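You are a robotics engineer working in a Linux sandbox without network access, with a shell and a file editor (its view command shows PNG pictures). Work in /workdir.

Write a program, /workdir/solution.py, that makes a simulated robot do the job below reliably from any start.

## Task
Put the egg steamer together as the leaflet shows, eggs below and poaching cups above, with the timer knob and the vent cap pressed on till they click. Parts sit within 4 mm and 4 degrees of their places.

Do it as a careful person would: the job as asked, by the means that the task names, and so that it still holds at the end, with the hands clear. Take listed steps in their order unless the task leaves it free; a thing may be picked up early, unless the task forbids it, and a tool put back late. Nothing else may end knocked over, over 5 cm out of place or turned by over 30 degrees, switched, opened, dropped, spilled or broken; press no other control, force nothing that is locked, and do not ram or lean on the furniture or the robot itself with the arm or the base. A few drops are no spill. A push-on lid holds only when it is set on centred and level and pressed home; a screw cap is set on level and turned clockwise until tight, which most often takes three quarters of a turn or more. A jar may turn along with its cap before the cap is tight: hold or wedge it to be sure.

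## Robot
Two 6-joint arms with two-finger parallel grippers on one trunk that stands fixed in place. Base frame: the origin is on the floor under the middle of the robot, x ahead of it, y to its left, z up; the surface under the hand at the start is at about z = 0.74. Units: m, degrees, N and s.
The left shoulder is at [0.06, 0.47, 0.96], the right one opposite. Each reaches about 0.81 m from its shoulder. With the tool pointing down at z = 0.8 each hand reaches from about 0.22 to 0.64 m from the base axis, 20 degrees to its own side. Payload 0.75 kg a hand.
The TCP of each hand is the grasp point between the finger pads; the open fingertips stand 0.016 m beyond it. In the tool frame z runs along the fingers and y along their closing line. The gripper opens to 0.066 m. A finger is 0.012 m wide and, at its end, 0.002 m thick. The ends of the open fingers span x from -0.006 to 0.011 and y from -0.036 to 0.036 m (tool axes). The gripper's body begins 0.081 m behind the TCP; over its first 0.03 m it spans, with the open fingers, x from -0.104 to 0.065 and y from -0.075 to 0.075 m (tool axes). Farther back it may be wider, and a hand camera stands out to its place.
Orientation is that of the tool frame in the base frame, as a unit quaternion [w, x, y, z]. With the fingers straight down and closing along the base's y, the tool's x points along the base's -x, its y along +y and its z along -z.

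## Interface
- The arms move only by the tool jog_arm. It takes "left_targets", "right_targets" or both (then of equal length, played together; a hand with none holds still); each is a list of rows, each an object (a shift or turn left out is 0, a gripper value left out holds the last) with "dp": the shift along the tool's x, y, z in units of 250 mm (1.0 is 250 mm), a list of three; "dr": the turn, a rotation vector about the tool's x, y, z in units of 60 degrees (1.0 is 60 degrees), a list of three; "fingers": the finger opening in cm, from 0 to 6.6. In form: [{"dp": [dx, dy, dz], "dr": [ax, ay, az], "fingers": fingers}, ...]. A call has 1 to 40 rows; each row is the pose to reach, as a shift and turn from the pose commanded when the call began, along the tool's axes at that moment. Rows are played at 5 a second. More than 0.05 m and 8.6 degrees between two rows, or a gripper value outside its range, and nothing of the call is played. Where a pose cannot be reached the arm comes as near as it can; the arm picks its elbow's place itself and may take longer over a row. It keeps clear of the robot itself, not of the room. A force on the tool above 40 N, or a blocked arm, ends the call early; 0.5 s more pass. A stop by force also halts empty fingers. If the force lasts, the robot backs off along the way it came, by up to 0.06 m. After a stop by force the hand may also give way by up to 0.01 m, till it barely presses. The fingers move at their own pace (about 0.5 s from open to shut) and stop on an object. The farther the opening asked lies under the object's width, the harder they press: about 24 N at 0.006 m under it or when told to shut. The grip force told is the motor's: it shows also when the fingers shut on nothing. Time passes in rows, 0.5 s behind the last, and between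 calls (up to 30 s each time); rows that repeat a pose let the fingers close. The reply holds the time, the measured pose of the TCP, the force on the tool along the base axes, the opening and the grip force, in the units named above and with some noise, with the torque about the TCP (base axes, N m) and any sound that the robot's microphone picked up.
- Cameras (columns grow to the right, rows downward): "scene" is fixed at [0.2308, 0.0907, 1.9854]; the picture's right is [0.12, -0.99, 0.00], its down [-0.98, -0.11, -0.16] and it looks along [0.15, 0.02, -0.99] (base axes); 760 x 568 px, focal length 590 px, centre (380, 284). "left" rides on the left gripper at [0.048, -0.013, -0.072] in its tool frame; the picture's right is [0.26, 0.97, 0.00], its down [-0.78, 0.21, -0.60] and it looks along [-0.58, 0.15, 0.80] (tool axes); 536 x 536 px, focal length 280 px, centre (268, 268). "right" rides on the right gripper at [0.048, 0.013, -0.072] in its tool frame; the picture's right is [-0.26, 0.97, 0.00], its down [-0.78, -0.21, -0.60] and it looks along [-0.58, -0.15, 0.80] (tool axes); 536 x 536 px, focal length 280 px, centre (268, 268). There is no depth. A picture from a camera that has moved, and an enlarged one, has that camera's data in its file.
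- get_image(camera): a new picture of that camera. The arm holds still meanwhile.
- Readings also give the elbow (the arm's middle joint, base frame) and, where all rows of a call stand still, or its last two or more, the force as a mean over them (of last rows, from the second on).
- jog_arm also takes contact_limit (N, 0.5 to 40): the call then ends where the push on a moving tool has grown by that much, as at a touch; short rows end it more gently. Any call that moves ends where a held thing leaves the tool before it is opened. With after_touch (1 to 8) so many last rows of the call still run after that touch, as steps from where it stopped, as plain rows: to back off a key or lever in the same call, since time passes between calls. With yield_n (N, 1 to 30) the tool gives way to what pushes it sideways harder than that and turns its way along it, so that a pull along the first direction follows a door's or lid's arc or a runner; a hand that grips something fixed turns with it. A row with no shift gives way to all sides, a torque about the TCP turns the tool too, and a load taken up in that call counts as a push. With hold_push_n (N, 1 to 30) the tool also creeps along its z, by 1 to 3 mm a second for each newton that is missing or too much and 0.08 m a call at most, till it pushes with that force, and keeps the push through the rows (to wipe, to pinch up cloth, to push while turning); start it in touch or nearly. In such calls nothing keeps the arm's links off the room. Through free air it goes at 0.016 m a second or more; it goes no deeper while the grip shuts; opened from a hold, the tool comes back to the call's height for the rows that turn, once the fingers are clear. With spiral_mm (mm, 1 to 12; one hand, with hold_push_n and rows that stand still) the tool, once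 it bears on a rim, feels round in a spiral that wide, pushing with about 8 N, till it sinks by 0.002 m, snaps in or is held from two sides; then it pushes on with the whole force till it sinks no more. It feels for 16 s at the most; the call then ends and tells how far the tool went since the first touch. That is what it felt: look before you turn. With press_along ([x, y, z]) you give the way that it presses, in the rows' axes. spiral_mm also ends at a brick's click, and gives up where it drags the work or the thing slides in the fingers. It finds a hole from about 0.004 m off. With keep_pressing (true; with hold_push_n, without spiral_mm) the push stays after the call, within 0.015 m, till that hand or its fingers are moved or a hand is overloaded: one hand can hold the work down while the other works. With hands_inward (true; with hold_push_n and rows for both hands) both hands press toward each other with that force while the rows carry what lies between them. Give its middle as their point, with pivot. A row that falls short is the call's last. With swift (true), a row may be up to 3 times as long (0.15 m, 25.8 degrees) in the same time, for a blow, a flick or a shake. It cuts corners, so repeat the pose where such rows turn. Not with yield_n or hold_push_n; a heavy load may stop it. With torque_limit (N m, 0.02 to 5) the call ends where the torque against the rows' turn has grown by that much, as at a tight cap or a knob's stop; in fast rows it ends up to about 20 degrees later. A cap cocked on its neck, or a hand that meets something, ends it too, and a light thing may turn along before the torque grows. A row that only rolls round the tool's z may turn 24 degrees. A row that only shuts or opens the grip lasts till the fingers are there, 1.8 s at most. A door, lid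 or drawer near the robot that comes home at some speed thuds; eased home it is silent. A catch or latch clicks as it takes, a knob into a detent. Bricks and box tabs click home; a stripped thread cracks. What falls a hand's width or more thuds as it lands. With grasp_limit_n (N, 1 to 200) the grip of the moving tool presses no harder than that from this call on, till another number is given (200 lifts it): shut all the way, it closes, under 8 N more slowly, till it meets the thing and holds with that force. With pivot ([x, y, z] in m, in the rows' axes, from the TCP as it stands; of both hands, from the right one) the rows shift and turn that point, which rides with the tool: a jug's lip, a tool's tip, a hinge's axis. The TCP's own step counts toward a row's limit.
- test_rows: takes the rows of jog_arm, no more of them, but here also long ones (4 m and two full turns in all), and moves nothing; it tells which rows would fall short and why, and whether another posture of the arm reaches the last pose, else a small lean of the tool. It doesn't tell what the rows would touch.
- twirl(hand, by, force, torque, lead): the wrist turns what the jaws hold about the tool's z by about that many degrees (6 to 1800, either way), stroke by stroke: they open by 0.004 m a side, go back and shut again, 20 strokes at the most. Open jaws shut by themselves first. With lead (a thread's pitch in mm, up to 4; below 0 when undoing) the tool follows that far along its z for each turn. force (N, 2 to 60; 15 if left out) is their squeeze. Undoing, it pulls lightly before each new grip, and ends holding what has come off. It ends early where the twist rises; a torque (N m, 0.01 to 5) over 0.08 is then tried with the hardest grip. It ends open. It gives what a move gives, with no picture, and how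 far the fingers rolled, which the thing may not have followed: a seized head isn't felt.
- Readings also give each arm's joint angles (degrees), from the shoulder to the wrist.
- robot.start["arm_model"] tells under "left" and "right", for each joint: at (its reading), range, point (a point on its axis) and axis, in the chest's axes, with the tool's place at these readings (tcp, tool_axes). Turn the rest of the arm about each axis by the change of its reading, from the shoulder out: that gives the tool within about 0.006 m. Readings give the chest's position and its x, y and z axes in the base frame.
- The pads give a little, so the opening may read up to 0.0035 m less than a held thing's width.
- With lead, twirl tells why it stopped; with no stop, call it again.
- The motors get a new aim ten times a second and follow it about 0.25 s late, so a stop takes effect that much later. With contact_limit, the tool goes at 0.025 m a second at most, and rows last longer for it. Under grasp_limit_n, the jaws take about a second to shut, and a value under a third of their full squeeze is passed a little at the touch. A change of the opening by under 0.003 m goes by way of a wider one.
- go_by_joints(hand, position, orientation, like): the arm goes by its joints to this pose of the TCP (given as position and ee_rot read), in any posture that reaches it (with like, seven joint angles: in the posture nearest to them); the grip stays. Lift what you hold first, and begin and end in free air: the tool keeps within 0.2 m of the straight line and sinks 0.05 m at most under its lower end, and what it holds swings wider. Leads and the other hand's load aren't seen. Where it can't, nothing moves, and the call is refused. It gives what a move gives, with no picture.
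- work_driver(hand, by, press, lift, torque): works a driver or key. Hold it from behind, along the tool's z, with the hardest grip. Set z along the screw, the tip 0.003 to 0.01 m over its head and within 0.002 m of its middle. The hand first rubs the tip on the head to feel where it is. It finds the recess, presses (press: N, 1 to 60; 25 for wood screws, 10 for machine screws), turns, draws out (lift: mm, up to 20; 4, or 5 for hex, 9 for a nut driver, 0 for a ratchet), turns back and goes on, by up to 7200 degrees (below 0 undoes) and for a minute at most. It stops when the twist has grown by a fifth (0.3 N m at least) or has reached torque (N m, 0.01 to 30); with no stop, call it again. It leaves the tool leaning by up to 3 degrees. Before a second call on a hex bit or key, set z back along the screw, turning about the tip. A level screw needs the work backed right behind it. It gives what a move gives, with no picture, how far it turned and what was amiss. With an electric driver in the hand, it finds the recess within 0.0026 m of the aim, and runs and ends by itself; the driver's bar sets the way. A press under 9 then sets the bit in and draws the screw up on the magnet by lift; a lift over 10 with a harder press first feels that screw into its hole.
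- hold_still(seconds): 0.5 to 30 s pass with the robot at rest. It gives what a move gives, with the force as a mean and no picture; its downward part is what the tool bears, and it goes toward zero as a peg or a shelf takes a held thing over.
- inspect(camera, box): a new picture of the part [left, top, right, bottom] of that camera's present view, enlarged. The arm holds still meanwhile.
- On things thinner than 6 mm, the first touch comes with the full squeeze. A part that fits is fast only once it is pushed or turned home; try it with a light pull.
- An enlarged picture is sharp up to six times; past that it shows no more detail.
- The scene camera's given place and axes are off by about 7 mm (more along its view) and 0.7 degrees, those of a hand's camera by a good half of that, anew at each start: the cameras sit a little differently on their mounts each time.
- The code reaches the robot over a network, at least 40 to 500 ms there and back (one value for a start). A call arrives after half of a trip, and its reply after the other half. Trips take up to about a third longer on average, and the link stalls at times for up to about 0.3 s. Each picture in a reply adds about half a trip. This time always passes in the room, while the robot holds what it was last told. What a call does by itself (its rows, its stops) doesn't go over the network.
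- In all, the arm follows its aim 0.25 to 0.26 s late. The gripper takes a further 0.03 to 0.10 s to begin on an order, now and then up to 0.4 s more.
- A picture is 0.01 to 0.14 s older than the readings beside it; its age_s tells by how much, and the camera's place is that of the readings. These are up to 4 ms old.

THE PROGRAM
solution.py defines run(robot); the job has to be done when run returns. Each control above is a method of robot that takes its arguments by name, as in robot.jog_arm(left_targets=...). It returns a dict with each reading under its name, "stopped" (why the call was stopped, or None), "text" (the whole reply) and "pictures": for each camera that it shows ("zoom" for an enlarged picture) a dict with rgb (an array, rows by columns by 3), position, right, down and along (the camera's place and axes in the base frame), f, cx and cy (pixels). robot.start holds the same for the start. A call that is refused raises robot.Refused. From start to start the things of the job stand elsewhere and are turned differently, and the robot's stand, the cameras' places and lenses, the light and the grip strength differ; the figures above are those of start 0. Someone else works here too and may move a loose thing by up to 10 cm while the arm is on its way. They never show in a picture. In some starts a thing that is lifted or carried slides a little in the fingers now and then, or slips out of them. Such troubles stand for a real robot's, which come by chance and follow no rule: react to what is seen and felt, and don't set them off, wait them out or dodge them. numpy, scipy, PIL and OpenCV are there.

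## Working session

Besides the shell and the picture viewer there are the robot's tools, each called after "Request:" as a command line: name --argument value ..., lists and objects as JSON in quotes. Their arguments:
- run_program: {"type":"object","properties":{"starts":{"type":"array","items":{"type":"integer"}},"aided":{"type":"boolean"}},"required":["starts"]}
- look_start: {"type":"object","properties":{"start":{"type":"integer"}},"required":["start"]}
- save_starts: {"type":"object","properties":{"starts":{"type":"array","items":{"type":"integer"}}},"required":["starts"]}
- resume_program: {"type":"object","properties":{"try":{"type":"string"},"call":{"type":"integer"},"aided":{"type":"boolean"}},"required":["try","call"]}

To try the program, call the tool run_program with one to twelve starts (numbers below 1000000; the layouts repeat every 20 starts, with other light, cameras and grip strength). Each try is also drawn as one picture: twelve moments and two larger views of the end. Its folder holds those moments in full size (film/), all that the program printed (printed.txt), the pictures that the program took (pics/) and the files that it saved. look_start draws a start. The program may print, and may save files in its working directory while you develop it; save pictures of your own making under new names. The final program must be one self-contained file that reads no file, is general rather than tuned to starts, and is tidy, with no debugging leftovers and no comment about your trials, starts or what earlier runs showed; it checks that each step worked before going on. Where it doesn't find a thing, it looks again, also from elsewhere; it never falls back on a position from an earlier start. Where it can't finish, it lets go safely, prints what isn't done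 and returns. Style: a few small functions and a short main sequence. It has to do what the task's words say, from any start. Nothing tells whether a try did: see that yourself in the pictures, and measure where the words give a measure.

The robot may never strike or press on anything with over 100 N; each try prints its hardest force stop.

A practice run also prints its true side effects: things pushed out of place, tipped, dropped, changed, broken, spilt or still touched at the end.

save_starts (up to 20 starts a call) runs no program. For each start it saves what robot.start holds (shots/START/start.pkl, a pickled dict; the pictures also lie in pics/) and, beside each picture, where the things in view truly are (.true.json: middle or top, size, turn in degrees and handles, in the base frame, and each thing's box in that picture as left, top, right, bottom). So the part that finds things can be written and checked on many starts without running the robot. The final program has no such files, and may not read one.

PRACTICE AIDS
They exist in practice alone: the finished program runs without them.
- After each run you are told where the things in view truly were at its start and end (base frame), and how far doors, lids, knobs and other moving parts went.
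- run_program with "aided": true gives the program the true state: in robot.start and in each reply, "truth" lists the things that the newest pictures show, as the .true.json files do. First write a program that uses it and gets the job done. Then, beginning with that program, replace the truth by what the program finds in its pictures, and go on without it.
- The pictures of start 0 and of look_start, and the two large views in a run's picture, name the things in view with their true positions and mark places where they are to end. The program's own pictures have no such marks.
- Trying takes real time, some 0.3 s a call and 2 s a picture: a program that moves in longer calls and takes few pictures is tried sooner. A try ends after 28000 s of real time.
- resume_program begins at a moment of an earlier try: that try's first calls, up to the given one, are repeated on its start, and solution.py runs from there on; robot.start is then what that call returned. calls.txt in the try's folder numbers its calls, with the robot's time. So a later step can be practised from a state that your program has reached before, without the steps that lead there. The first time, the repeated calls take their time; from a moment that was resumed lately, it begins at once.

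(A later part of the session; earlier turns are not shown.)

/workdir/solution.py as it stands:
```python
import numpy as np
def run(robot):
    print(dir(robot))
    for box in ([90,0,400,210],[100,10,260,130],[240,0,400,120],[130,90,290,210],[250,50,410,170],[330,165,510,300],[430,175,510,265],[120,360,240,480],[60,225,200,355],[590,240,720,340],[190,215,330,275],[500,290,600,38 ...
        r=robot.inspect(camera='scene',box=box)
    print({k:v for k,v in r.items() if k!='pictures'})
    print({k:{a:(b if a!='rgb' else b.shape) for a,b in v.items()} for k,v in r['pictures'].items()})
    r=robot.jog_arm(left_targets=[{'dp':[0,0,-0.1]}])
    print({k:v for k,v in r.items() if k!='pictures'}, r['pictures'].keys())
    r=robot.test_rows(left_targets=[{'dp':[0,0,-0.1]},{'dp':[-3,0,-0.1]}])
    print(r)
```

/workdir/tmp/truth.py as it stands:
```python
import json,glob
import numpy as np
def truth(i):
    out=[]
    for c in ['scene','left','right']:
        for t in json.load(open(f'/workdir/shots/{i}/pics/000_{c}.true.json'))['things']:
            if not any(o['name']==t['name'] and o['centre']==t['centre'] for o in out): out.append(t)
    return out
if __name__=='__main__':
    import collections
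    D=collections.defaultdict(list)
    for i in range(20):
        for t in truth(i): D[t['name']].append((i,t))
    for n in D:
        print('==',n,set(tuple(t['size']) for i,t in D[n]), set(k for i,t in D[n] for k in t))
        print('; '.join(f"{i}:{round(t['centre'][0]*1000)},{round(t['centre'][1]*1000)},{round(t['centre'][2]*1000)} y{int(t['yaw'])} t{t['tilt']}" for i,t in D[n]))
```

```bash
cd /workdir; ls runs/002_start2 runs/002_start2/*/; cut -c1-1500 runs/002_start2/printed.txt; cat runs/002_start2/calls.txt | tail -3
```

```text
runs/002_start2:
calls.txt
film
film.png
pics
printed.txt
solution.py

runs/002_start2/film/:
00_0s.png
01_0s.png
02_0s.png
03_0s.png
04_0s.png
05_0s.png
06_2s.png
07_2s.png
08_2s.png
09_2s.png
10_2s.png
11_2s.png

runs/002_start2/pics/:
000_left.json
000_left.png
000_right.json
000_right.png
000_scene.json
000_scene.png
001_zoom.json
001_zoom.png
002_zoom.json
002_zoom.png
003_zoom.json
003_zoom.png
004_zoom.json
004_zoom.png
005_zoom.json
005_zoom.png
006_zoom.json
006_zoom.png
007_zoom.json
007_zoom.png
008_zoom.json
008_zoom.png
009_zoom.json
009_zoom.png
010_zoom.json
010_zoom.png
011_zoom.json
011_zoom.png
012_zoom.json
012_zoom.png
['Refused', '__class__', '__delattr__', '__dict__', '__dir__', '__doc__', '__eq__', '__firstlineno__', '__format__', '__ge__', '__getattr__', '__getattribute__', '__getstate__', '__gt__', '__hash__', '__init__', '__init_subclass__', '__le__', '__lt__', '__module__', '__ne__', '__new__', '__reduce__', '__reduce_ex__', '__repr__', '__setattr__', '__sizeof__', '__static_attributes__', '__str__', '__subclasshook__', '__weakref__', '_answer', '_n', 'start']
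{'stopped': None, 'text': '6.31 times; it has an f, cx and cy of its own', '6.31 times; it has an f, cx and cy of its own': '', 'truth': [{'name': 'steamer base', 'centre': [0.53, -0.005, 0.772], 'size': [0.253, 0.182, 0.065], 'yaw': -90.0, 'tilt': 0, 'foot_top_z': [0.74, 0.805]}, {'name': 'egg rack', 'centre': [0.338, 0.428, 0.781], 'size': [0.15, 0.15, 0.062], 'yaw': -23.0, 'tilt': 0, 'foot_top_z': [0.75, 0.812]}, {'name': 'brown egg', 'centre': [0.424, 0.187, 0.766], 'size': [0.04, 0.042, 0.057], 'yaw': 116.0, 'tilt': 39, 'foot_top_z': [0.726, 0.806]}, {'name': 'brown egg', 'centre': [0.298, -0.029, 0.778], 'size': [0.04, 0.042, 0.057], 'yaw': 157.0, 'tilt': 0, 'foot_top_z': [0.75, 0.807]}, {'name': 'brown egg', 'centre': [0.327, -0.185, 0.778], 'size': [0.04, 0.042, 0.057], 'yaw': -169.0, 'tilt': 0, 'foot_top_z': [0.75, 0.807]}, {'name': 'brown egg', 'centre': [0.433, 0.283, 0.778], 'size': [0.04, 0.042, 0.057], 'yaw': 170.0, 'tilt': 0, 'foot_top_z': [0.75, 0.807]}, {'name': 'brown egg', 'centre': [0.405, -0.235, 0.76], 'size': [0.04, 0.042, 0.057], 'yaw': -180.0, 'tilt': 105, 'foot_top_z': [0.725, 0.795]}, {'name': 'steam ring', 'centre': [0.557, 0.458, 0.78], 'size': [0.17, 0.17, 0.06], 'yaw': -99.0, 'tilt': 0, 'foot_top_z': [0.75, 0.81]}, {'name': 'poaching tier', 'centre': [0.356, -0.361, 0.778], 'size': [0.182, 0.182, 0.056], 'yaw': -90.0, 'tilt': 0, 'foot_top_z': [0.75, 0.806]}, {'name': 'poaching cup', 'centre': [0.611, 0.305, 0.765], 'size': [0.048, 0.046, 0.03], 
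{'zoom': {'position': array([0.1106, 0.1766, 1.9248]), 'right': array([-0.2827, -0.9592,  0.    ]), 'down': array([-0.9185,  0.2707, -0.2883]), 'along': array([ 0.2766, -0.0815, -0.9575]), 'f': 4741.5, 'cx': -692.9, 'cy': -37.9, 'age_s': 0.023, 'rgb': (568, 760, 3)}}
{'stopped': None, 'text': "time: 2.1\nleft_position: [0.2663, 0.1139, 1.0933]\nleft_ee_rot: [-0.004, 0.002, 1.0, 0.008]\nleft_contact_force: [-2.0, 4.7, -3.6]\nleft_wrist_torque: [-0.03, -0.03, 0.01]\nleft_gripper_width: 0.0661\nleft_finger_force: 0.1\nleft_joint angles: [59.9, 11.9, 0.0, 68.2, 0.0, 101.0, 59.7]\nleft_elbow: [0.1201, 0.366, 1.241]\nright_position: [0.3222, -0.1444, 1.0618]\nright_ee_rot: [-0.006, -0.003, 1.0, -0.006]\nright_contact_force: [0.0, 0.1, -0.2]\nright_wrist_torque: [0.06, 0.01, 0.0]\nright_gripper_width: 0.0661\nright_finger_force: 0.0\nright_joint angles: [51.1, 12.3, 0.0, 73.6, 0.1, 95.1, 50.8]\nright_elbow: [0.1371, -0.3749, 1.24]\nleft joints allow a turn about the tool's z of: [230.0, -110.0]\nchest position: [-0.0001, -0.0001, 0.9601]\nchest axes: [[1.0, 0.0, 0.0], [0.0, 1.0, 0.0], [0.0, 0.0, 1.0]]", 'time': 2.1, 'left_position': [0.2663, 0.1139, 1.0933], 'left_ee_rot': [-0.004, 0.002, 1.0, 0.008], 'left_contact_force': [-2.0, 4.7, -3.6], 'left_wrist_torque': [-0.03, -0.03, 0.01], 'left_gripper_width': 0.0661, 'left_finger_force': 0.1, 'left_joint angles': [59.9, 11.9, 0.0, 68.2, 0.0, 101.0, 59.7], 'left_elbow': [0.1201, 0.366, 1.241], 'right_position': [0.3222, -0.1444, 1.0618], 'right_ee_rot': [-0.006, -0.003, 1.0, -0.006], 'right_contact_force': [0.0, 0.1, -0.2], 'right_wrist_torque': [0.06, 0.01, 0.0], 'right_gripper_width': 0.0661, 'right_finger_force': 0.0, 'right_joint angles': [51.1, 12.3, 0.0, 73.6, 0.1, 95.1, 50.8], 'right_elbow': [
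{'stopped': None, 'text': 'left hand would fall short: row 2 (row 2: joint 5 at its end (1 is at the shoulder); short by 0.631 m and 0.0 degrees; no clear posture reaches the last pose from here)', 'left hand would fall short': 'row 2 (row 2: joint 5 at its end (1 is at the shoulder); short by 0.631 m and 0.0 degrees; no clear posture reaches the last pose from here)', 'truth': [{'name': 'steamer base', 'centre': [0.53, -0.005, 0.772], 'size': [0.253, 0.182, 0.065], 'yaw': -90.0, 'tilt': 0, 'foot_top_z': [0.74, 0.805]}, {'name': 'egg rack', 'centre': [0.338, 0.428, 0.781], 'size': [0.15, 0.15, 0.062], 'yaw': -23.0, 'tilt': 0, 'foot_top_z': [0.75, 0.812]}, {'name': 'brown egg', 'centre': [0.424, 0.187, 0.766], 'size': [0.04, 0.042, 0.057], 'yaw': 116.0, 'tilt': 39, 'foot_top_z': [0.726, 0.806]}, {'name': 'brown egg', 'centre': [0.298, -0.029, 0.778], 'size': [0.04, 0.042, 0.057], 'yaw': 157.0, 'tilt': 0, 'foot_top_z': [0.75, 0.807]}, {'name': 'brown egg', 'centre': [0.327, -0.185, 0.778], 'size': [0.04, 0.042, 0.057], 'yaw': -169.0, 'tilt': 0, 'foot_top_z': [0.75, 0.807]}, {'name': 'brown egg', 'centre': [0.433, 0.283, 0.778], 'size': [0.04, 0.042, 0.057], 'yaw': 170.0, 'tilt': 0, 'foot_top_z': [0.75, 0.807]}, {'name': 'brown egg', 'centre': [0.405, -0.235, 0.76], 'size': [0.04, 0.042, 0.057], 'yaw': -180.0, 'tilt': 105, 'foot_top_z': [0.725, 0.795]}, {'name': 'steam ring', 'centre': [0.557, 0.458, 0.78], 'size': [0.17, 0.17, 0.06], 'yaw': -99.0, 'tilt': 0, 'foot_top_z': [0.75
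12 1.3 s inspect
13 2.1 s jog_arm
14 2.2 s test_rows
```

```bash
cd /workdir; cat > tmp/mont.py <<'E'
import sys,cv2,numpy as np
def mont(ims,out,cols=2,w=None,labels=None):
    ims=[cv2.imread(f) if isinstance(f,str) else f for f in ims]
    if w: ims=[cv2.resize(i,(w,int(i.shape[0]*w/i.shape[1])),interpolation=cv2.INTER_AREA if w<i.shape[1] else cv2.INTER_CUBIC) for i in ims]
    H=max(i.shape[0] for i in ims);W=max(i.shape[1] for i in ims)
    rows=(len(ims)+cols-1)//cols
    M=np.zeros((H*rows,W*cols,3),np.uint8)
    for k,i in enumerate(ims):
        i=i.copy()
        if labels: cv2.putText(i,str(labels[k]),(3,14),0,0.5,(0,255,255),1)
        M[k//cols*H:k//cols*H+i.shape[0],k%cols*W:k%cols*W+i.shape[1]]=i
    cv2.imwrite(out,M)
if __name__=='__main__':
    fs=sys.argv[4:]
    mont(fs,sys.argv[1],int(sys.argv[2]),int(sys.argv[3]) or None,[f.split('/')[-1][:-4] for f in fs])
E
python3 tmp/mont.py tmp/a.png 2 0 runs/002_start2/pics/00[2-5]_zoom.png; python3 tmp/mont.py tmp/b.png 3 560 runs/002_start2/pics/00[6-9]_zoom.png runs/002_start2/pics/01[02]_zoom.png
```

```text
(no output)
```

View /workdir/tmp/a.png

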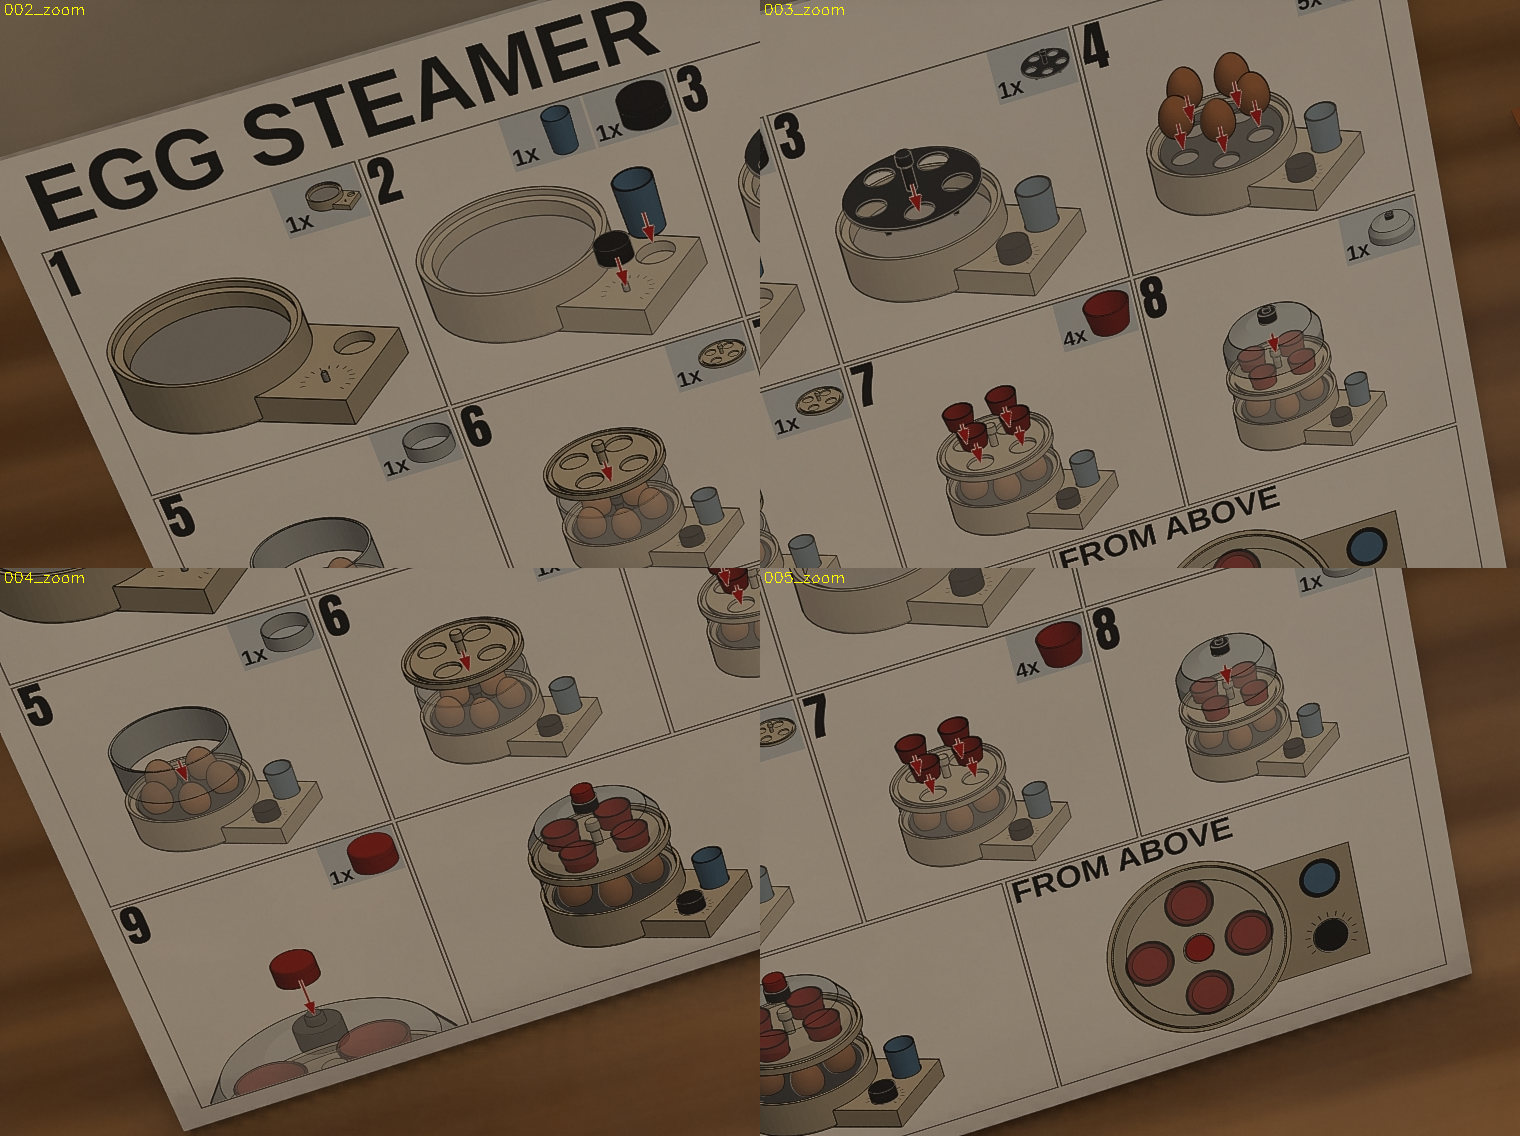

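View /workdir/tmp/b.png

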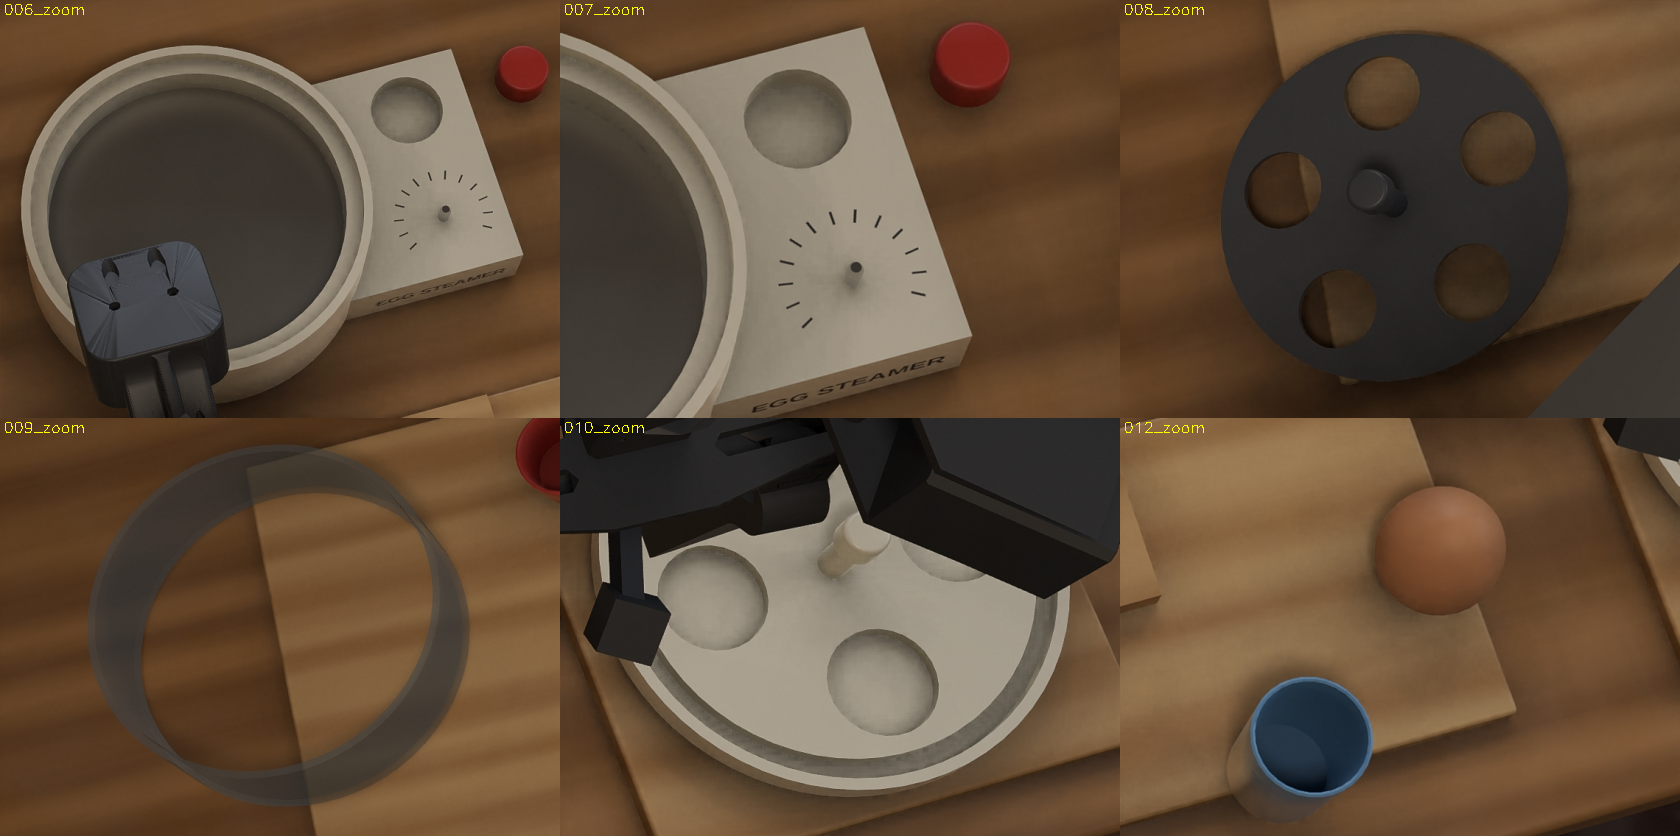

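```bash
cd /workdir; python3 -c "
import pickle,sys,numpy as np
sys.path.insert(0,'tmp')
from truth import truth
for i in range(20):
    s=pickle.load(open(f'shots/{i}/start.pkl','rb'))
    m=s['arm_model']; L=np.array(m['left']['point']);R=np.array(m['right']['point'])
    b=[t for t in truth(i) if t['name']=='steamer base'][0]
    y=np.radians(b['yaw']); c=np.array(b['centre'][:2])-0.0355*np.array([np.cos(y),np.sin(y)]); p=c+0.125*np.array([np.cos(y),np.sin(y)])
    sc=s['pictures']['scene']
    d=lambda a:np.round([np.linalg.norm(a-L[1,:2]),np.linalg.norm(a-R[1,:2])],2)
    print(i,L[1],s['chest position'],np.round([np.linalg.norm(L[3]-L[1]),np.linalg.norm(L[5]-L[3]),np.linalg.norm(m['left']['tcp']-L[5])],4),'bowl',d(c),'panel',d(p),sc['position'].round(2),sc['f'],s['pictures']['left']['f'],s['pictures']['right']['f'])
"
```

```text
0 [0.06 0.47 0.  ] [-0.0001, 0.0, 0.96] [0.3059 0.2999 0.1997] bowl [0.65 0.84] panel [0.71 0.74] [0.23 0.09 1.99] 590.0 279.8 279.8
1 [0.06 0.47 0.  ] [0.0002, -0.0001, 0.96] [0.3059 0.3    0.1997] bowl [0.65 0.76] panel [0.73 0.67] [0.32 0.46 1.85] 506.1 279.8 279.8
2 [0.06 0.47 0.  ] [-0.0001, -0.0001, 0.9601] [0.3059 0.3    0.1997] bowl [0.64 0.69] panel [0.73 0.6 ] [0.11 0.18 1.92] 751.3 279.8 279.8
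3 [0.06 0.47 0.  ] [-0.0001, 0.0001, 0.9601] [0.3058 0.2999 0.1997] bowl [0.62 0.79] panel [0.7 0.7] [ 0.27 -0.21  1.84] 625.5 279.8 279.8
4 [0.06 0.47 0.  ] [0.0001, 0.0001, 0.96] [0.3058 0.3    0.1997] bowl [0.71 0.68] panel [0.8  0.61] [ 0.23 -0.16  1.9 ] 648.9 279.8 279.8
5 [0.06 0.47 0.  ] [-0.0001, 0.0002, 0.9601] [0.3059 0.3    0.1997] bowl [0.65 0.76] panel [0.73 0.67] [-0.06 -0.02  2.16] 780.3 279.8 279.8
6 [0.06 0.47 0.  ] [-0.0001, 0.0001, 0.9599] [0.3059 0.3    0.1998] bowl [0.84 0.67] panel [0.77 0.56] [ 0.26 -0.05  1.9 ] 549.7 279.8 279.8
7 [0.06 0.47 0.  ] [0.0, 0.0001, 0.96] [0.3059 0.3    0.1997] bowl [0.71 0.69] panel [0.8  0.61] [0.22 0.26 1.94] 534.0 279.8 279.8
8 [0.06 0.47 0.  ] [-0.0001, 0.0001, 0.9599] [0.3059 0.3    0.1998] bowl [0.65 0.76] panel [0.73 0.67] [0.18 0.12 1.9 ] 656.9 279.8 279.8
9 [0.06 0.47 0.  ] [0.0001, -0.0001, 0.9601] [0.3059 0.3001 0.1998] bowl [0.71 0.69] panel [0.8  0.61] [ 0.33 -0.33  1.89] 583.5 279.8 279.8
10 [0.06 0.47 0.  ] [-0.0001, -0.0001, 0.96] [0.3059 0.3    0.1997] bowl [0.63 0.67] panel [0.73 0.59] [ 0.21 -0.05  1.88] 569.9 279.8 279.8
11 [0.06 0.47 0.  ] [-0.0001, 0.0, 0.96] [0.3058 0.3001 0.1998] bowl [0.71 0.68] panel [0.8  0.61] [0.04 0.29 2.26] 780.3 279.8 279.8
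12 [0.06 0.47 0.  ] [-0.0, -0.0001, 0.9597] [0.3059 0.3    0.1997] bowl [0.64 0.84] panel [0.71 0.75] [0.27 0.03 1.93] 591.0 279.8 279.8
13 [0.06 0.47 0.  ] [0.0001, -0.0, 0.9601] [0.3059 0.2999 0.1998] bowl [0.62 0.79] panel [0.7 0.7] [0.15 0.33 1.86] 581.8 279.8 279.8
14 [0.06 0.47 0.  ] [0.0, -0.0001, 0.96] [0.3059 0.3    0.1998] bowl [0.8  0.63] panel [0.73 0.72] [ 0.22 -0.05  1.92] 610.7 279.8 279.8
15 [0.06 0.47 0.  ] [-0.0, -0.0001, 0.96] [0.3058 0.3    0.1998] bowl [0.83 0.67] panel [0.73 0.73] [0.26 0.   1.92] 690.0 279.8 279.8
16 [0.06 0.47 0.  ] [0.0001, 0.0, 0.9601] [0.3059 0.2999 0.1998] bowl [0.71 0.69] panel [0.8  0.61] [ 0.14 -0.09  1.86] 633.8 279.8 279.8
17 [0.06 0.47 0.  ] [-0.0001, 0.0, 0.9599] [0.3059 0.3    0.1997] bowl [0.71 0.69] panel [0.8  0.61] [ 0.15 -0.02  2.23] 780.3 279.8 279.8
18 [0.06 0.47 0.  ] [-0.0, 0.0001, 0.9602] [0.3059 0.3    0.1997] bowl [0.65 0.76] panel [0.73 0.67] [ 0.27 -0.15  1.88] 622.7 279.8 279.8
19 [0.06 0.47 0.  ] [0.0, -0.0001, 0.96] [0.3058 0.2999 0.1998] bowl [0.78 0.61] panel [0.88 0.56] [ 0.03 -0.19  1.85] 681.2 279.8 279.8
```

```bash
cd /workdir; mkdir -p dev; cat > dev/x_lib.py <<'E'
import pickle, time
import numpy as np
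from scipy.spatial.transform import Rotation as Rot
def rv(v): return Rot.from_rotvec(v).as_matrix()
def Rz(d): return rv([0,0,np.radians(d)])
def Ry(d): return rv([0,np.radians(d),0])
def Rx(d): return rv([np.radians(d),0,0])
def logR(R): return Rot.from_matrix(R).as_rotvec()
SH={'left':np.array([.06,.47,.96]),'right':np.array([.06,-.47,.96])}
def fk(side,q):
    A=Rz(q[0]);e=SH[side]+A@Ry(q[1])@[.06,0,.3];B=A@Ry(q[1]+q[2]);w=e+B@[0,0,.3]
    R=B@Rz(q[3])@Ry(q[4])@Rz(q[5]);return w+R[:,2]*.1997,R
def ik(side,p,R):
    w=p-R[:,2]*.1997-SH[side];q0=np.arctan2(w[1],w[0]);r=np.hypot(w[0],w[1]);d=np.hypot(r,w[2]);a=np.hypot(.06,.3);b=.3
    if d>a+b: return None
    e=np.arccos((d*d-a*a-b*b)/(2*a*b));u=np.arctan2(r,w[2])-np.arctan2(b*np.sin(e),a+b*np.cos(e));o=np.arctan(.2)
    q=np.degrees([q0,u-o,e+o]);M=(Rz(q[0])@Ry(q[1]+q[2])).T@R
    return np.r_[q,np.degrees([np.arctan2(M[1,2],M[0,2]),np.arccos(M[2,2]),np.arctan2(M[2,1],-M[2,0])])]
def pose(r,s):
    w,x,y,z=r[s+'_ee_rot'];return np.array(r[s+'_position']),Rot.from_quat([x,y,z,w]).as_matrix()
def tool(az,tilt,roll): return Rz(az)@Ry(180-tilt)@Rz(roll)
class X:
    def __init__(s,robot):
        s.robot=robot;s.r=robot.start;s.cmd={h:pose(s.r,h) for h in SH};s.log=[];s.n=0
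        s.add('start',s.r)
    def add(s,tag,r,**k):
        s.log.append(dict(tag=tag,cmd=dict(s.cmd),r={a:b for a,b in r.items() if a!='pictures'},**k))
    def rows(s,h,poses,f=None,tag='move',**k):
        for i in range(0,len(poses),40):
            p0,R0=s.cmd[h];rows=[]
            for p,R in poses[i:i+40]:
                d=dict(dp=(R0.T@(p-p0)/.25).tolist(),dr=(np.degrees(logR(R0.T@R))/60).tolist())
                if f is not None: d['fingers']=f
                rows.append(d)
            s.r=s.robot.jog_arm(**{h+'_targets':rows},**k);s.cmd[h]=(p,R);s.add(tag,s.r,h=h)
            if s.r['stopped']: print('STOP',s.r['stopped']);break
    def line(s,h,p,R,f=None,step=.04,hold=0,**k):
        p0,R0=s.cmd[h];p=np.array(p,float);w=logR(R0.T@R)
        n=int(max(np.linalg.norm(p-p0)/step,np.degrees(np.linalg.norm(w))/8))+1
        s.rows(h,[(p0+(p-p0)*t,R0@rv(w*t)) for t in np.r_[np.arange(1,n+1)/n,[1]*hold]],f,**k)
    def joint(s,h,p,R,f=None,hold=0,**k):
        q0=ik(h,*s.cmd[h]);q1=ik(h,np.array(p,float),R)
        if q1 is None or abs(q1[5])>173 or q1[4]>124 or abs(q1[3])>173 or q1[1]>69: print('unreachable',p,q1);return False
        n=1
        while True:
            P=[fk(h,q0+(q1-q0)*t) for t in np.linspace(0,1,n+1)]
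            if all(np.linalg.norm(a[0]-b[0])<.045 and np.linalg.norm(logR(a[1].T@b[1]))<.145 for a,b in zip(P,P[1:])): break
            n+=1
        s.rows(h,P[1:]+P[-1:]*hold,f,**k);return True
    def pic(s,cam,box=None,tag='pic'):
        r=s.robot.get_image(camera=cam) if box is None else s.robot.inspect(camera=cam,box=[float(b) for b in box])
        s.n+=1;(name,p),=r['pictures'].items()
        s.add(tag,s.r,cam=cam,file=f'{s.n:03d}_{name}',pic={a:b for a,b in p.items() if a!='rgb'},truth=r.get('truth'));return p
    def save(s): pickle.dump(s.log,open('log.pkl','wb'))
def proj(c,P):
    d=np.asarray(P)-c['position'];z=d@c['along'];return np.stack([c['cx']+c['f']*(d@c['right'])/z,c['cy']+c['f']*(d@c['down'])/z],-1)
E
cat > dev/x1.py <<'E'
def run(robot):
    x=X(robot);t0=time.time()
    x.rows('left',[x.cmd['left']]*3);x.rows('right',[x.cmd['right']]*3)
    x.joint('left',[.2,.75,1.05],tool(60,0,0))
    x.joint('right',[.2,-.75,1.05],tool(-60,0,0))
    print('t',time.time()-t0);x.pic('scene');print('t',time.time()-t0)
    h='right'
    for p,R in (([.45,-.15,.95],tool(40,0,0)),([.53,.03,.92],tool(45,35,0))):
        x.joint(h,p,R);x.rows(h,[x.cmd[h]]*3,tag='still');x.rows(h,[x.cmd[h]]*3,tag='still')
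        p=np.array(p)
        for ax in (Rz(45)[:,0],Rz(45)[:,1],np.array([0,0,1.])):
            for d in [1,2,3,4,6,8,12,16,20,19,18,16,14,12,10,8,6,4,2,0]:
                x.line(h,p+ax*d/1000,R,tag='step')
    print('t',time.time()-t0)
    rng=np.random.default_rng(0)
    b=[t for t in robot.start['truth'] if t['name']=='steamer base'][0]['centre']
    for h in ('right','left'):
        n=0
        while n<16:
            d=b-SH[h];az=np.degrees(np.arctan2(d[1],d[0]))
            R=tool(az+rng.uniform(-40,40),rng.uniform(0,50),-165+22*n)
            c=robot.start['pictures'][h];p0,R0=pose(robot.start,h)
            al=R@R0.T@c['along']
            if al[2]>-.45: continue
            p=b-al*rng.uniform(.2,.36)-R@R0.T@(c['position']-p0)+R[:,0]*-.06+rng.normal(0,.03,3)
            q=ik(h,p,R)
            if p[2]<.9 or q is None or q[2]<25 or abs(q[5])>170 or not 15<q[4]<120 or abs(q[3])>90 or q[1]>66: continue
            x.joint(h,p,R,hold=2);x.pic(h);n+=1
        x.joint(h,[.2,.75*np.sign(SH[h][1]),1.05],tool(60*np.sign(SH[h][1]),0,0))
    print('t',time.time()-t0)
    x.save()
E
cat dev/x_lib.py dev/x1.py > solution.py
```

```text
(no output)
```

Request:
run_program --starts '[2,10]' --aided true

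```text
start 2: the program ran to its end; ended at 215 s after 198 calls; force stops 0; side effects: none; picture: runs/003_start2/film.png
truly, at the start (base frame, m): steamer base middle [0.53, -0.005, 0.772], turned -90.0 degrees; egg rack middle [0.338, 0.428, 0.781], turned -23.0 degrees; brown egg middle [0.424, 0.187, 0.766], turned 116.0 degrees; brown egg middle [0.298, -0.029, 0.778], turned 157.0 degrees; brown egg middle [0.327, -0.185, 0.778], turned -169.0 degrees; brown egg middle [0.433, 0.283, 0.778], turned 170.0 degrees; brown egg middle [0.405, -0.235, 0.76], turned -180.0 degrees; steam ring middle [0.557, 0.458, 0.78], turned -99.0 degrees; poaching tier middle [0.356, -0.361, 0.778], turned -90.0 degrees; poaching cup middle [0.611, 0.305, 0.765], turned -39.0 degrees; poaching cup middle [0.328, 0.253, 0.765], turned -142.0 degrees; poaching cup middle [0.304, 0.049, 0.765], turned -90.0 degrees; poaching cup middle [0.552, 0.179, 0.755], turned -25.0 degrees; domed lid middle [0.558, -0.407, 0.796], turned 96.0 degrees; water beaker middle [0.273, -0.113, 0.78], turned 35.0 degrees; vent cap middle [0.578, -0.172, 0.748], turned -162.0 degrees
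truly, at the end (base frame, m): steamer base middle [0.53, -0.005, 0.772], turned -90.0 degrees; egg rack middle [0.338, 0.428, 0.781], turned -23.0 degrees; brown egg middle [0.424, 0.187, 0.766], turned 116.0 degrees; brown egg middle [0.298, -0.029, 0.778], turned 157.0 degrees; brown egg middle [0.327, -0.185, 0.778], turned -169.0 degrees; brown egg middle [0.433, 0.283, 0.778], turned 170.0 degrees; brown egg middle [0.405, -0.235, 0.76], turned -180.0 degrees; steam ring middle [0.557, 0.458, 0.78], turned -99.0 degrees; poaching tier middle [0.356, -0.361, 0.778], turned -90.0 degrees; poaching cup middle [0.611, 0.305, 0.765], turned -39.0 degrees; poaching cup middle [0.328, 0.253, 0.765], turned -142.0 degrees; poaching cup middle [0.304, 0.049, 0.765], turned -90.0 degrees; poaching cup middle [0.552, 0.179, 0.755], turned -25.0 degrees; domed lid middle [0.558, -0.407, 0.796], turned 96.0 degrees; water beaker middle [0.273, -0.113, 0.78], turned 35.0 degrees; vent cap middle [0.578, -0.172, 0.748], turned -162.0 degrees
t 7.703917503356934
t 8.759148836135864
t 92.79176473617554
t 188.62677574157715

start 10: the program ran to its end; ended at 223 s after 198 calls; force stops 0; side effects: none; picture: runs/003_start10/film.png
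truly, at the start (base frame, m): steamer base middle [0.513, -0.008, 0.772], turned -90.0 degrees; egg rack middle [0.341, 0.357, 0.781], turned 20.0 degrees; brown egg middle [0.56, 0.17, 0.768], turned -156.0 degrees; brown egg middle [0.425, 0.162, 0.765], turned -40.0 degrees; brown egg middle [0.659, 0.039, 0.768], turned 174.0 degrees; brown egg middle [0.372, 0.007, 0.781], turned -90.0 degrees; brown egg middle [0.314, -0.219, 0.77], turned 16.0 degrees; steam ring middle [0.58, 0.311, 0.78], turned 6.0 degrees; poaching tier middle [0.367, -0.33, 0.778], turned -90.0 degrees; poaching cup middle [0.304, 0.205, 0.765], turned -90.0 degrees; poaching cup middle [0.304, 0.127, 0.765], turned -90.0 degrees; poaching cup middle [0.278, 0.034, 0.765], turned 112.0 degrees; poaching cup middle [0.261, -0.046, 0.762], turned -61.0 degrees; domed lid middle [0.563, -0.33, 0.796], turned -90.0 degrees; water beaker middle [0.376, -0.12, 0.78], turned 175.0 degrees; vent cap middle [0.521, -0.212, 0.748], turned 7.0 degrees
truly, at the end (base frame, m): steamer base middle [0.513, -0.008, 0.772], turned -90.0 degrees; egg rack middle [0.341, 0.357, 0.781], turned 20.0 degrees; brown egg middle [0.56, 0.17, 0.768], turned -156.0 degrees; brown egg middle [0.425, 0.162, 0.765], turned -40.0 degrees; brown egg middle [0.659, 0.039, 0.768], turned 174.0 degrees; brown egg middle [0.372, 0.007, 0.781], turned -90.0 degrees; brown egg middle [0.314, -0.219, 0.77], turned 16.0 degrees; steam ring middle [0.58, 0.311, 0.78], turned 6.0 degrees; poaching tier middle [0.367, -0.33, 0.778], turned -90.0 degrees; poaching cup middle [0.304, 0.205, 0.765], turned -90.0 degrees; poaching cup middle [0.304, 0.127, 0.765], turned -90.0 degrees; poaching cup middle [0.278, 0.034,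 0.765], turned 112.0 degrees; poaching cup middle [0.261, -0.046, 0.762], turned -61.0 degrees; domed lid middle [0.563, -0.33, 0.796], turned -90.0 degrees; water beaker middle [0.376, -0.12, 0.78], turned 175.0 degrees; vent cap middle [0.521, -0.212, 0.748], turned 7.0 degrees
t 7.26442289352417
t 8.375547409057617
t 94.99722218513489
t 192.3210723400116
```

```bash
cd /workdir; ls runs runs/003*
```

```text
runs:
002_start2
003_start10
003_start2

runs/003_start10:
calls.txt
film
film.png
log.pkl
pics
printed.txt
solution.py

runs/003_start2:
calls.txt
film
film.png
log.pkl
pics
printed.txt
solution.py
```

```bash
cd /workdir; cat > tmp/an1.py <<'E'
import sys;sys.path.insert(0,'dev')
from x_lib import *
np.set_printoptions(precision=2,suppress=True,linewidth=200)
L=pickle.load(open(sys.argv[1]+'/log.pkl','rb'))
for i,e in enumerate(L):
    if 'h' not in e: continue
    if not (i<35 or 76<=i<95 or 116<i<150): continue
    h=e['h'];p,R=pose(e['r'],h);pc,Rc=e['cmd'][h]
    print(i,e['tag'][:4],h[0],((p-pc)@Rz(45)*1000).round(1),ik(h,p,R)-ik(h,pc,Rc),(np.array(e['r'][h+'_contact_force'])@Rz(45)).round(0))
E
python3 tmp/an1.py runs/003_start2; python3 tmp/mont.py tmp/a.png 4 420 runs/003_start2/pics/00[2468]_right.png runs/003_start2/pics/01[0246]_right.png
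```

```text
1 move l [-0.1 -0.4 -0.1] [ 0.03  0.    0.02 -0.06 -0.12  0.02] [-0. -2.  2.]
2 move r [0. 0. 0.] [0. 0. 0. 0. 0. 0.] [-0.  1.  0.]
3 move l [  1.7  -1.  -11.3] [ 0.46  1.7   0.4  -1.14 -0.09  0.38] [4. 0. 2.]
4 move r [ -0.2  -0.2 -10.6] [-0.68  1.46  0.52  1.03 -0.02 -0.85] [-0. -5.  1.]
6 move r [-0.8  1.7  0.8] [-0.01  0.   -0.16  0.48  0.47 -0.45] [-7.  0. -2.]
7 stil r [-0.4  1.2  0.5] [-0.04  0.05 -0.18  0.44  0.34 -0.48] [-6.  1. -2.]
8 stil r [-0.2  1.1  0.6] [-0.1   0.05 -0.2   0.55  0.32 -0.4 ] [-6.  0. -1.]
9 step r [-1.1  1.1  0.1] [-0.08 -0.02  0.01  0.48  0.33 -0.38] [-7.  1. -1.]
10 step r [-0.   0.8  1.4] [-0.12  0.08 -0.4   0.55  0.5  -0.42] [-7. -0. -1.]
11 step r [-0.9  0.8  1. ] [-0.11 -0.   -0.18  0.48  0.51 -0.4 ] [-7.  1. -1.]
12 step r [-1.2  0.6  1.4] [-0.14 -0.06 -0.16  0.48  0.55 -0.43] [-7. -0. -2.]
13 step r [-0.6  0.4  1.5] [-0.15  0.09 -0.44  0.48  0.67 -0.44] [-7.  1. -1.]
14 step r [-1.3  0.2  0.9] [-0.18 -0.06 -0.06  0.48  0.44 -0.46] [-7.  0. -1.]
15 step r [-0.2 -0.4  1.3] [-0.25  0.08 -0.39  0.55  0.48 -0.54] [-7.  0. -0.]
16 step r [-0.9 -0.7  1. ] [-0.27  0.06 -0.3   0.48  0.56 -0.54] [-6.  0. -1.]
17 step r [-1.5 -1.1  1.6] [-0.32 -0.09 -0.15  0.48  0.56 -0.48] [-8.  0. -2.]
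18 step r [-0.3 -1.1  1.6] [-0.29  0.11 -0.49  0.44  0.6  -0.45] [-7.  1. -1.]
19 step r [ 1.  -1.1  1.6] [-0.28  0.44 -1.07  0.44  0.84 -0.44] [-3. -0.  1.]
20 step r [ 2.3 -0.9 -1.1] [-0.27  1.01 -1.55  0.51  0.97 -0.44] [ 5. -1.  1.]
21 step r [ 1.6 -0.4 -6.6] [-0.22  1.45 -1.25  0.49  0.85 -0.38] [ 7. -1.  1.]
22 step r [ 1.7 -0.3 -8.9] [-0.21  1.62 -1.1   0.52  0.63 -0.39] [ 8. -1.  0.]
23 step r [ 2.1 -0.5 -8.7] [-0.23  1.7  -1.28  0.52  0.72 -0.41] [ 7. -0.  1.]
24 step r [ 2.3 -0.2 -9.1] [-0.2   1.74 -1.25  0.52  0.66 -0.38] [ 8. -2.  0.]
25 step r [ 1.3  0.2 -8.9] [-0.17  1.48 -0.83  0.53  0.5  -0.35] [ 8. -1. -0.]
26 step r [ 2.   0.4 -7.8] [-0.14  1.62 -1.27  0.53  0.8  -0.33] [ 8. -1.  0.]
27 step r [ 0.8  0.7 -8.1] [-0.12  1.33 -0.71  0.53  0.53 -0.31] [ 7. -1.  0.]
28 step r [ 1.6  0.6 -8.2] [-0.06  1.46 -0.91  0.38  0.53 -0.24] [ 8. -1.  1.]
29 step r [ 1.1 -0.3 -8.4] [-0.17  1.38 -0.72  0.38  0.42 -0.35] [ 8. -1.  0.]
30 step r [ 1.1 -1.3 -8. ] [-0.28  1.38 -0.81  0.38  0.51 -0.46] [ 8. -0. -1.]
31 step r [ 1.1 -2.2 -7.9] [-0.39  1.38 -0.83  0.38  0.53 -0.42] [ 6. -1.  0.]
32 step r [ 0.7 -2.2 -8.2] [-0.39  1.31 -0.64  0.38  0.41 -0.42] [ 8. -1. -0.]
33 step r [ 0.8 -2.3 -8.5] [-0.4   1.33 -0.62  0.39  0.37 -0.43] [ 6. -1.  0.]
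34 step r [ 0.8 -2.2 -8.3] [-0.4   1.34 -0.67  0.39  0.41 -0.43] [ 6. -0. -0.]
76 step r [-0.6 -1.8 -1.8] [-0.24  0.23 -0.27  0.41  0.45 -0.46] [-10.  -1.   0.]
77 step r [-0.9 -2.  -1.2] [-0.26  0.1  -0.13  0.41  0.44 -0.46] [-11.  -2.   0.]
78 step r [-0.5 -1.6 -1.6] [-0.21  0.32 -0.49  0.37  0.58 -0.4 ] [-10.  -0.  -1.]
79 step r [-0.4 -1.6 -1. ] [-0.16  0.42 -0.76  0.13  0.7  -0.17] [-10.  -1.  -1.]
80 step r [ -1.3  -1.6 -11.3] [-0.17  0.94 -0.12  0.17  0.28 -0.07] [ 5. -0. -1.]
81 step r [ 0.4 -1.8 -1.2] [-0.16  1.76 -3.41  0.09  2.03 -0.03] [-6. -1.  1.]
82 step r [ -0.3  -1.6 -19.3] [-0.19  3.31 -3.52  0.24  1.98 -0.15] [ 8.  1. -2.]
83 step r [  0.3  -1.6 -16.7] [-0.21  3.07 -3.46  0.34  1.98 -0.25] [10.  0. -0.]
84 step r [  0.9  -1.6 -17.7] [-0.2   3.53 -4.21  0.32  2.43 -0.37] [12.  0.  0.]
85 step r [  0.5  -1.6 -17.7] [-0.2   2.98 -3.1   0.31  1.87 -0.36] [12.  0. -1.]
86 step r [  0.5  -1.7 -17.4] [-0.19  2.61 -2.37  0.21  1.4  -0.2 ] [13. -0. -0.]
87 step r [  0.8  -1.8 -17.5] [-0.17  2.96 -3.09  0.13  1.94 -0.13] [12.  0.  0.]
88 step r [  0.7  -1.9 -17.4] [-0.21  2.54 -2.22  0.23  1.31 -0.23] [12. -0. -0.]
89 step r [  0.9  -1.8 -17. ] [-0.21  2.59 -2.36  0.28  1.42 -0.37] [12.  0. -0.]
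90 step r [  1.6  -1.6 -17. ] [-0.2   2.8  -2.76  0.27  1.61 -0.36] [14.  1.  1.]
91 step r [  0.6  -1.6 -17. ] [-0.19  2.35 -1.87  0.27  1.17 -0.35] [12. -1. -1.]
92 step r [  0.5  -2.8 -17. ] [-0.26  2.31 -1.82  0.15  1.18 -0.27] [ 5.  1. -1.]
93 step r [  0.7  -3.8 -17.1] [-0.41  2.46 -2.12  0.39  1.4  -0.34] [13.  0. -0.]
94 step r [  0.1  -3.8 -17.3] [-0.4   2.22 -1.6   0.38  1.14 -0.33] [ 3. -1. -2.]
117 step r [ -0.6   2.1 -16. ] [ 0.18  1.97 -1.36  0.03  1.14  0.22] [-2. -1. -1.]
118 step r [ -0.9   1.8 -17.2] [ 0.15  1.85 -0.91  0.03  0.84  0.25] [-2.  0. -2.]
119 step r [ -1.1   1.8 -17.8] [ 0.14  1.86 -0.85  0.09  0.87  0.22] [-1.  0. -2.]
120 step r [ -0.6   1.6 -15.3] [ 0.11  1.68 -0.9   0.13  0.81  0.13] [-3.  0. -2.]
121 step r [ -0.6   1.6 -14. ] [ 0.1   1.72 -1.21  0.14  1.09  0.12] [-2.  0. -3.]
122 step r [ -0.4   1.6 -12.7] [ 0.11  1.81 -1.64  0.14  1.43  0.11] [-3.  1. -2.]
123 step r [  0.3   1.6 -10.2] [ 0.14  1.67 -1.73 -0.03  1.32  0.15] [ 2. -0.  0.]
124 step r [ 1.4  1.8 -8.7] [ 0.11  1.92 -2.42  0.18  1.58  0.05] [ 8. -1.  0.]
125 step r [ 1.2  1.6 -8.8] [ 0.09  1.82 -2.21  0.19  1.46  0.02] [ 8. -0.  1.]
126 step r [ 1.1  1.5 -8.8] [ 0.08  1.75 -2.08  0.2   1.4   0.01] [ 1.  1. -0.]
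127 step r [ 1.5  1.5 -6.5] [ 0.09  1.75 -2.47  0.16  1.66 -0.02] [ 4.  1. -0.]
128 step r [ 1.5  1.3 -7.6] [ 0.07  1.75 -2.26  0.17  1.45 -0.04] [8. 1. 0.]
129 step r [ 1.4  1.6 -6.7] [ 0.06  1.66 -2.23  0.3   1.47 -0.1 ] [8. 1. 1.]
130 step r [ 1.   1.3 -8.1] [ 0.04  1.68 -2.06  0.29  1.44 -0.22] [ 2.  0. -0.]
131 step r [ 1.1  1.3 -8.5] [ 0.06  1.7  -2.02  0.23  1.37 -0.07] [ 7. -0.  0.]
132 move r [ 1.7  2.3 -8.7] [ 0.14  1.35 -0.87  0.23  0.68 -0.62] [ 7. -1. -2.]
134 move r [ 1.4 -2.8 -5.9] [-0.43  0.94 -0.55  0.64  0.22 -0.26] [ 4. -0. -2.]
136 move r [ 0.   0.5 -0.1] [-0.02  0.23 -0.57  0.33  0.9   0.11] [-6.  0. -1.]
138 move r [0.8 1.8 0.3] [ 0.2   0.51 -1.08 -0.17  0.93  0.67] [-8.  2. -0.]
140 move r [-0.5 -2.9 -8. ] [-0.4   0.99 -0.23  0.31  0.06 -0.35] [ 6. -1. -1.]
142 move r [-0.9 -1.9  1.1] [-0.14 -0.1  -0.1  -0.26  0.37  0.31] [-6.  1.  0.]
144 move r [ 0.5  1.2 -0.5] [ 0.04  0.44 -0.74  0.27  0.49 -0.01] [-11.   2.  -2.]
146 move r [  0.6  -2.  -11.9] [-0.34  1.16  0.05  0.37 -0.15 -0.41] [11.  1.  2.]
148 move r [ 1.1 -2.6 -8.2] [-0.28  1.15 -0.34 -0.09  0.13 -0.31] [ 6.  1. -1.][ WARN:0@0.011] global loadsave.cpp:275 findDecoder imread_('runs/003_start2/pics/00[2468]_right.png'): can't open/read file: check file path/integrity
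[ WARN:0@0.012] global loadsave.cpp:275 findDecoder imread_('runs/003_start2/pics/01[0246]_right.png'): can't open/read file: check file path/integrity
Traceback (most recent call last):
  File "/workdir/tmp/mont.py", line 15, in <module>
    mont(fs,sys.argv[1],int(sys.argv[2]),int(sys.argv[3]) or None,[f.split('/')[-1][:-4] for f in fs])
    ~~~~^^^^^^^^^^^^^^^^^^^^^^^^^^^^^^^^^^^^^^^^^^^^^^^^^^^^^^^^^^^^^^^^^^^^^^^^^^^^^^^^^^^^^^^^^^^^^^
  File "/workdir/tmp/mont.py", line 4, in mont
    if w: ims=[cv2.resize(i,(w,int(i.shape[0]*w/i.shape[1])),interpolation=cv2.INTER_AREA if w<i.shape[1] else cv2.INTER_CUBIC) for i in ims]
                                   ^^^^^^^
AttributeError: 'NoneType' object has no attribute 'shape'
```

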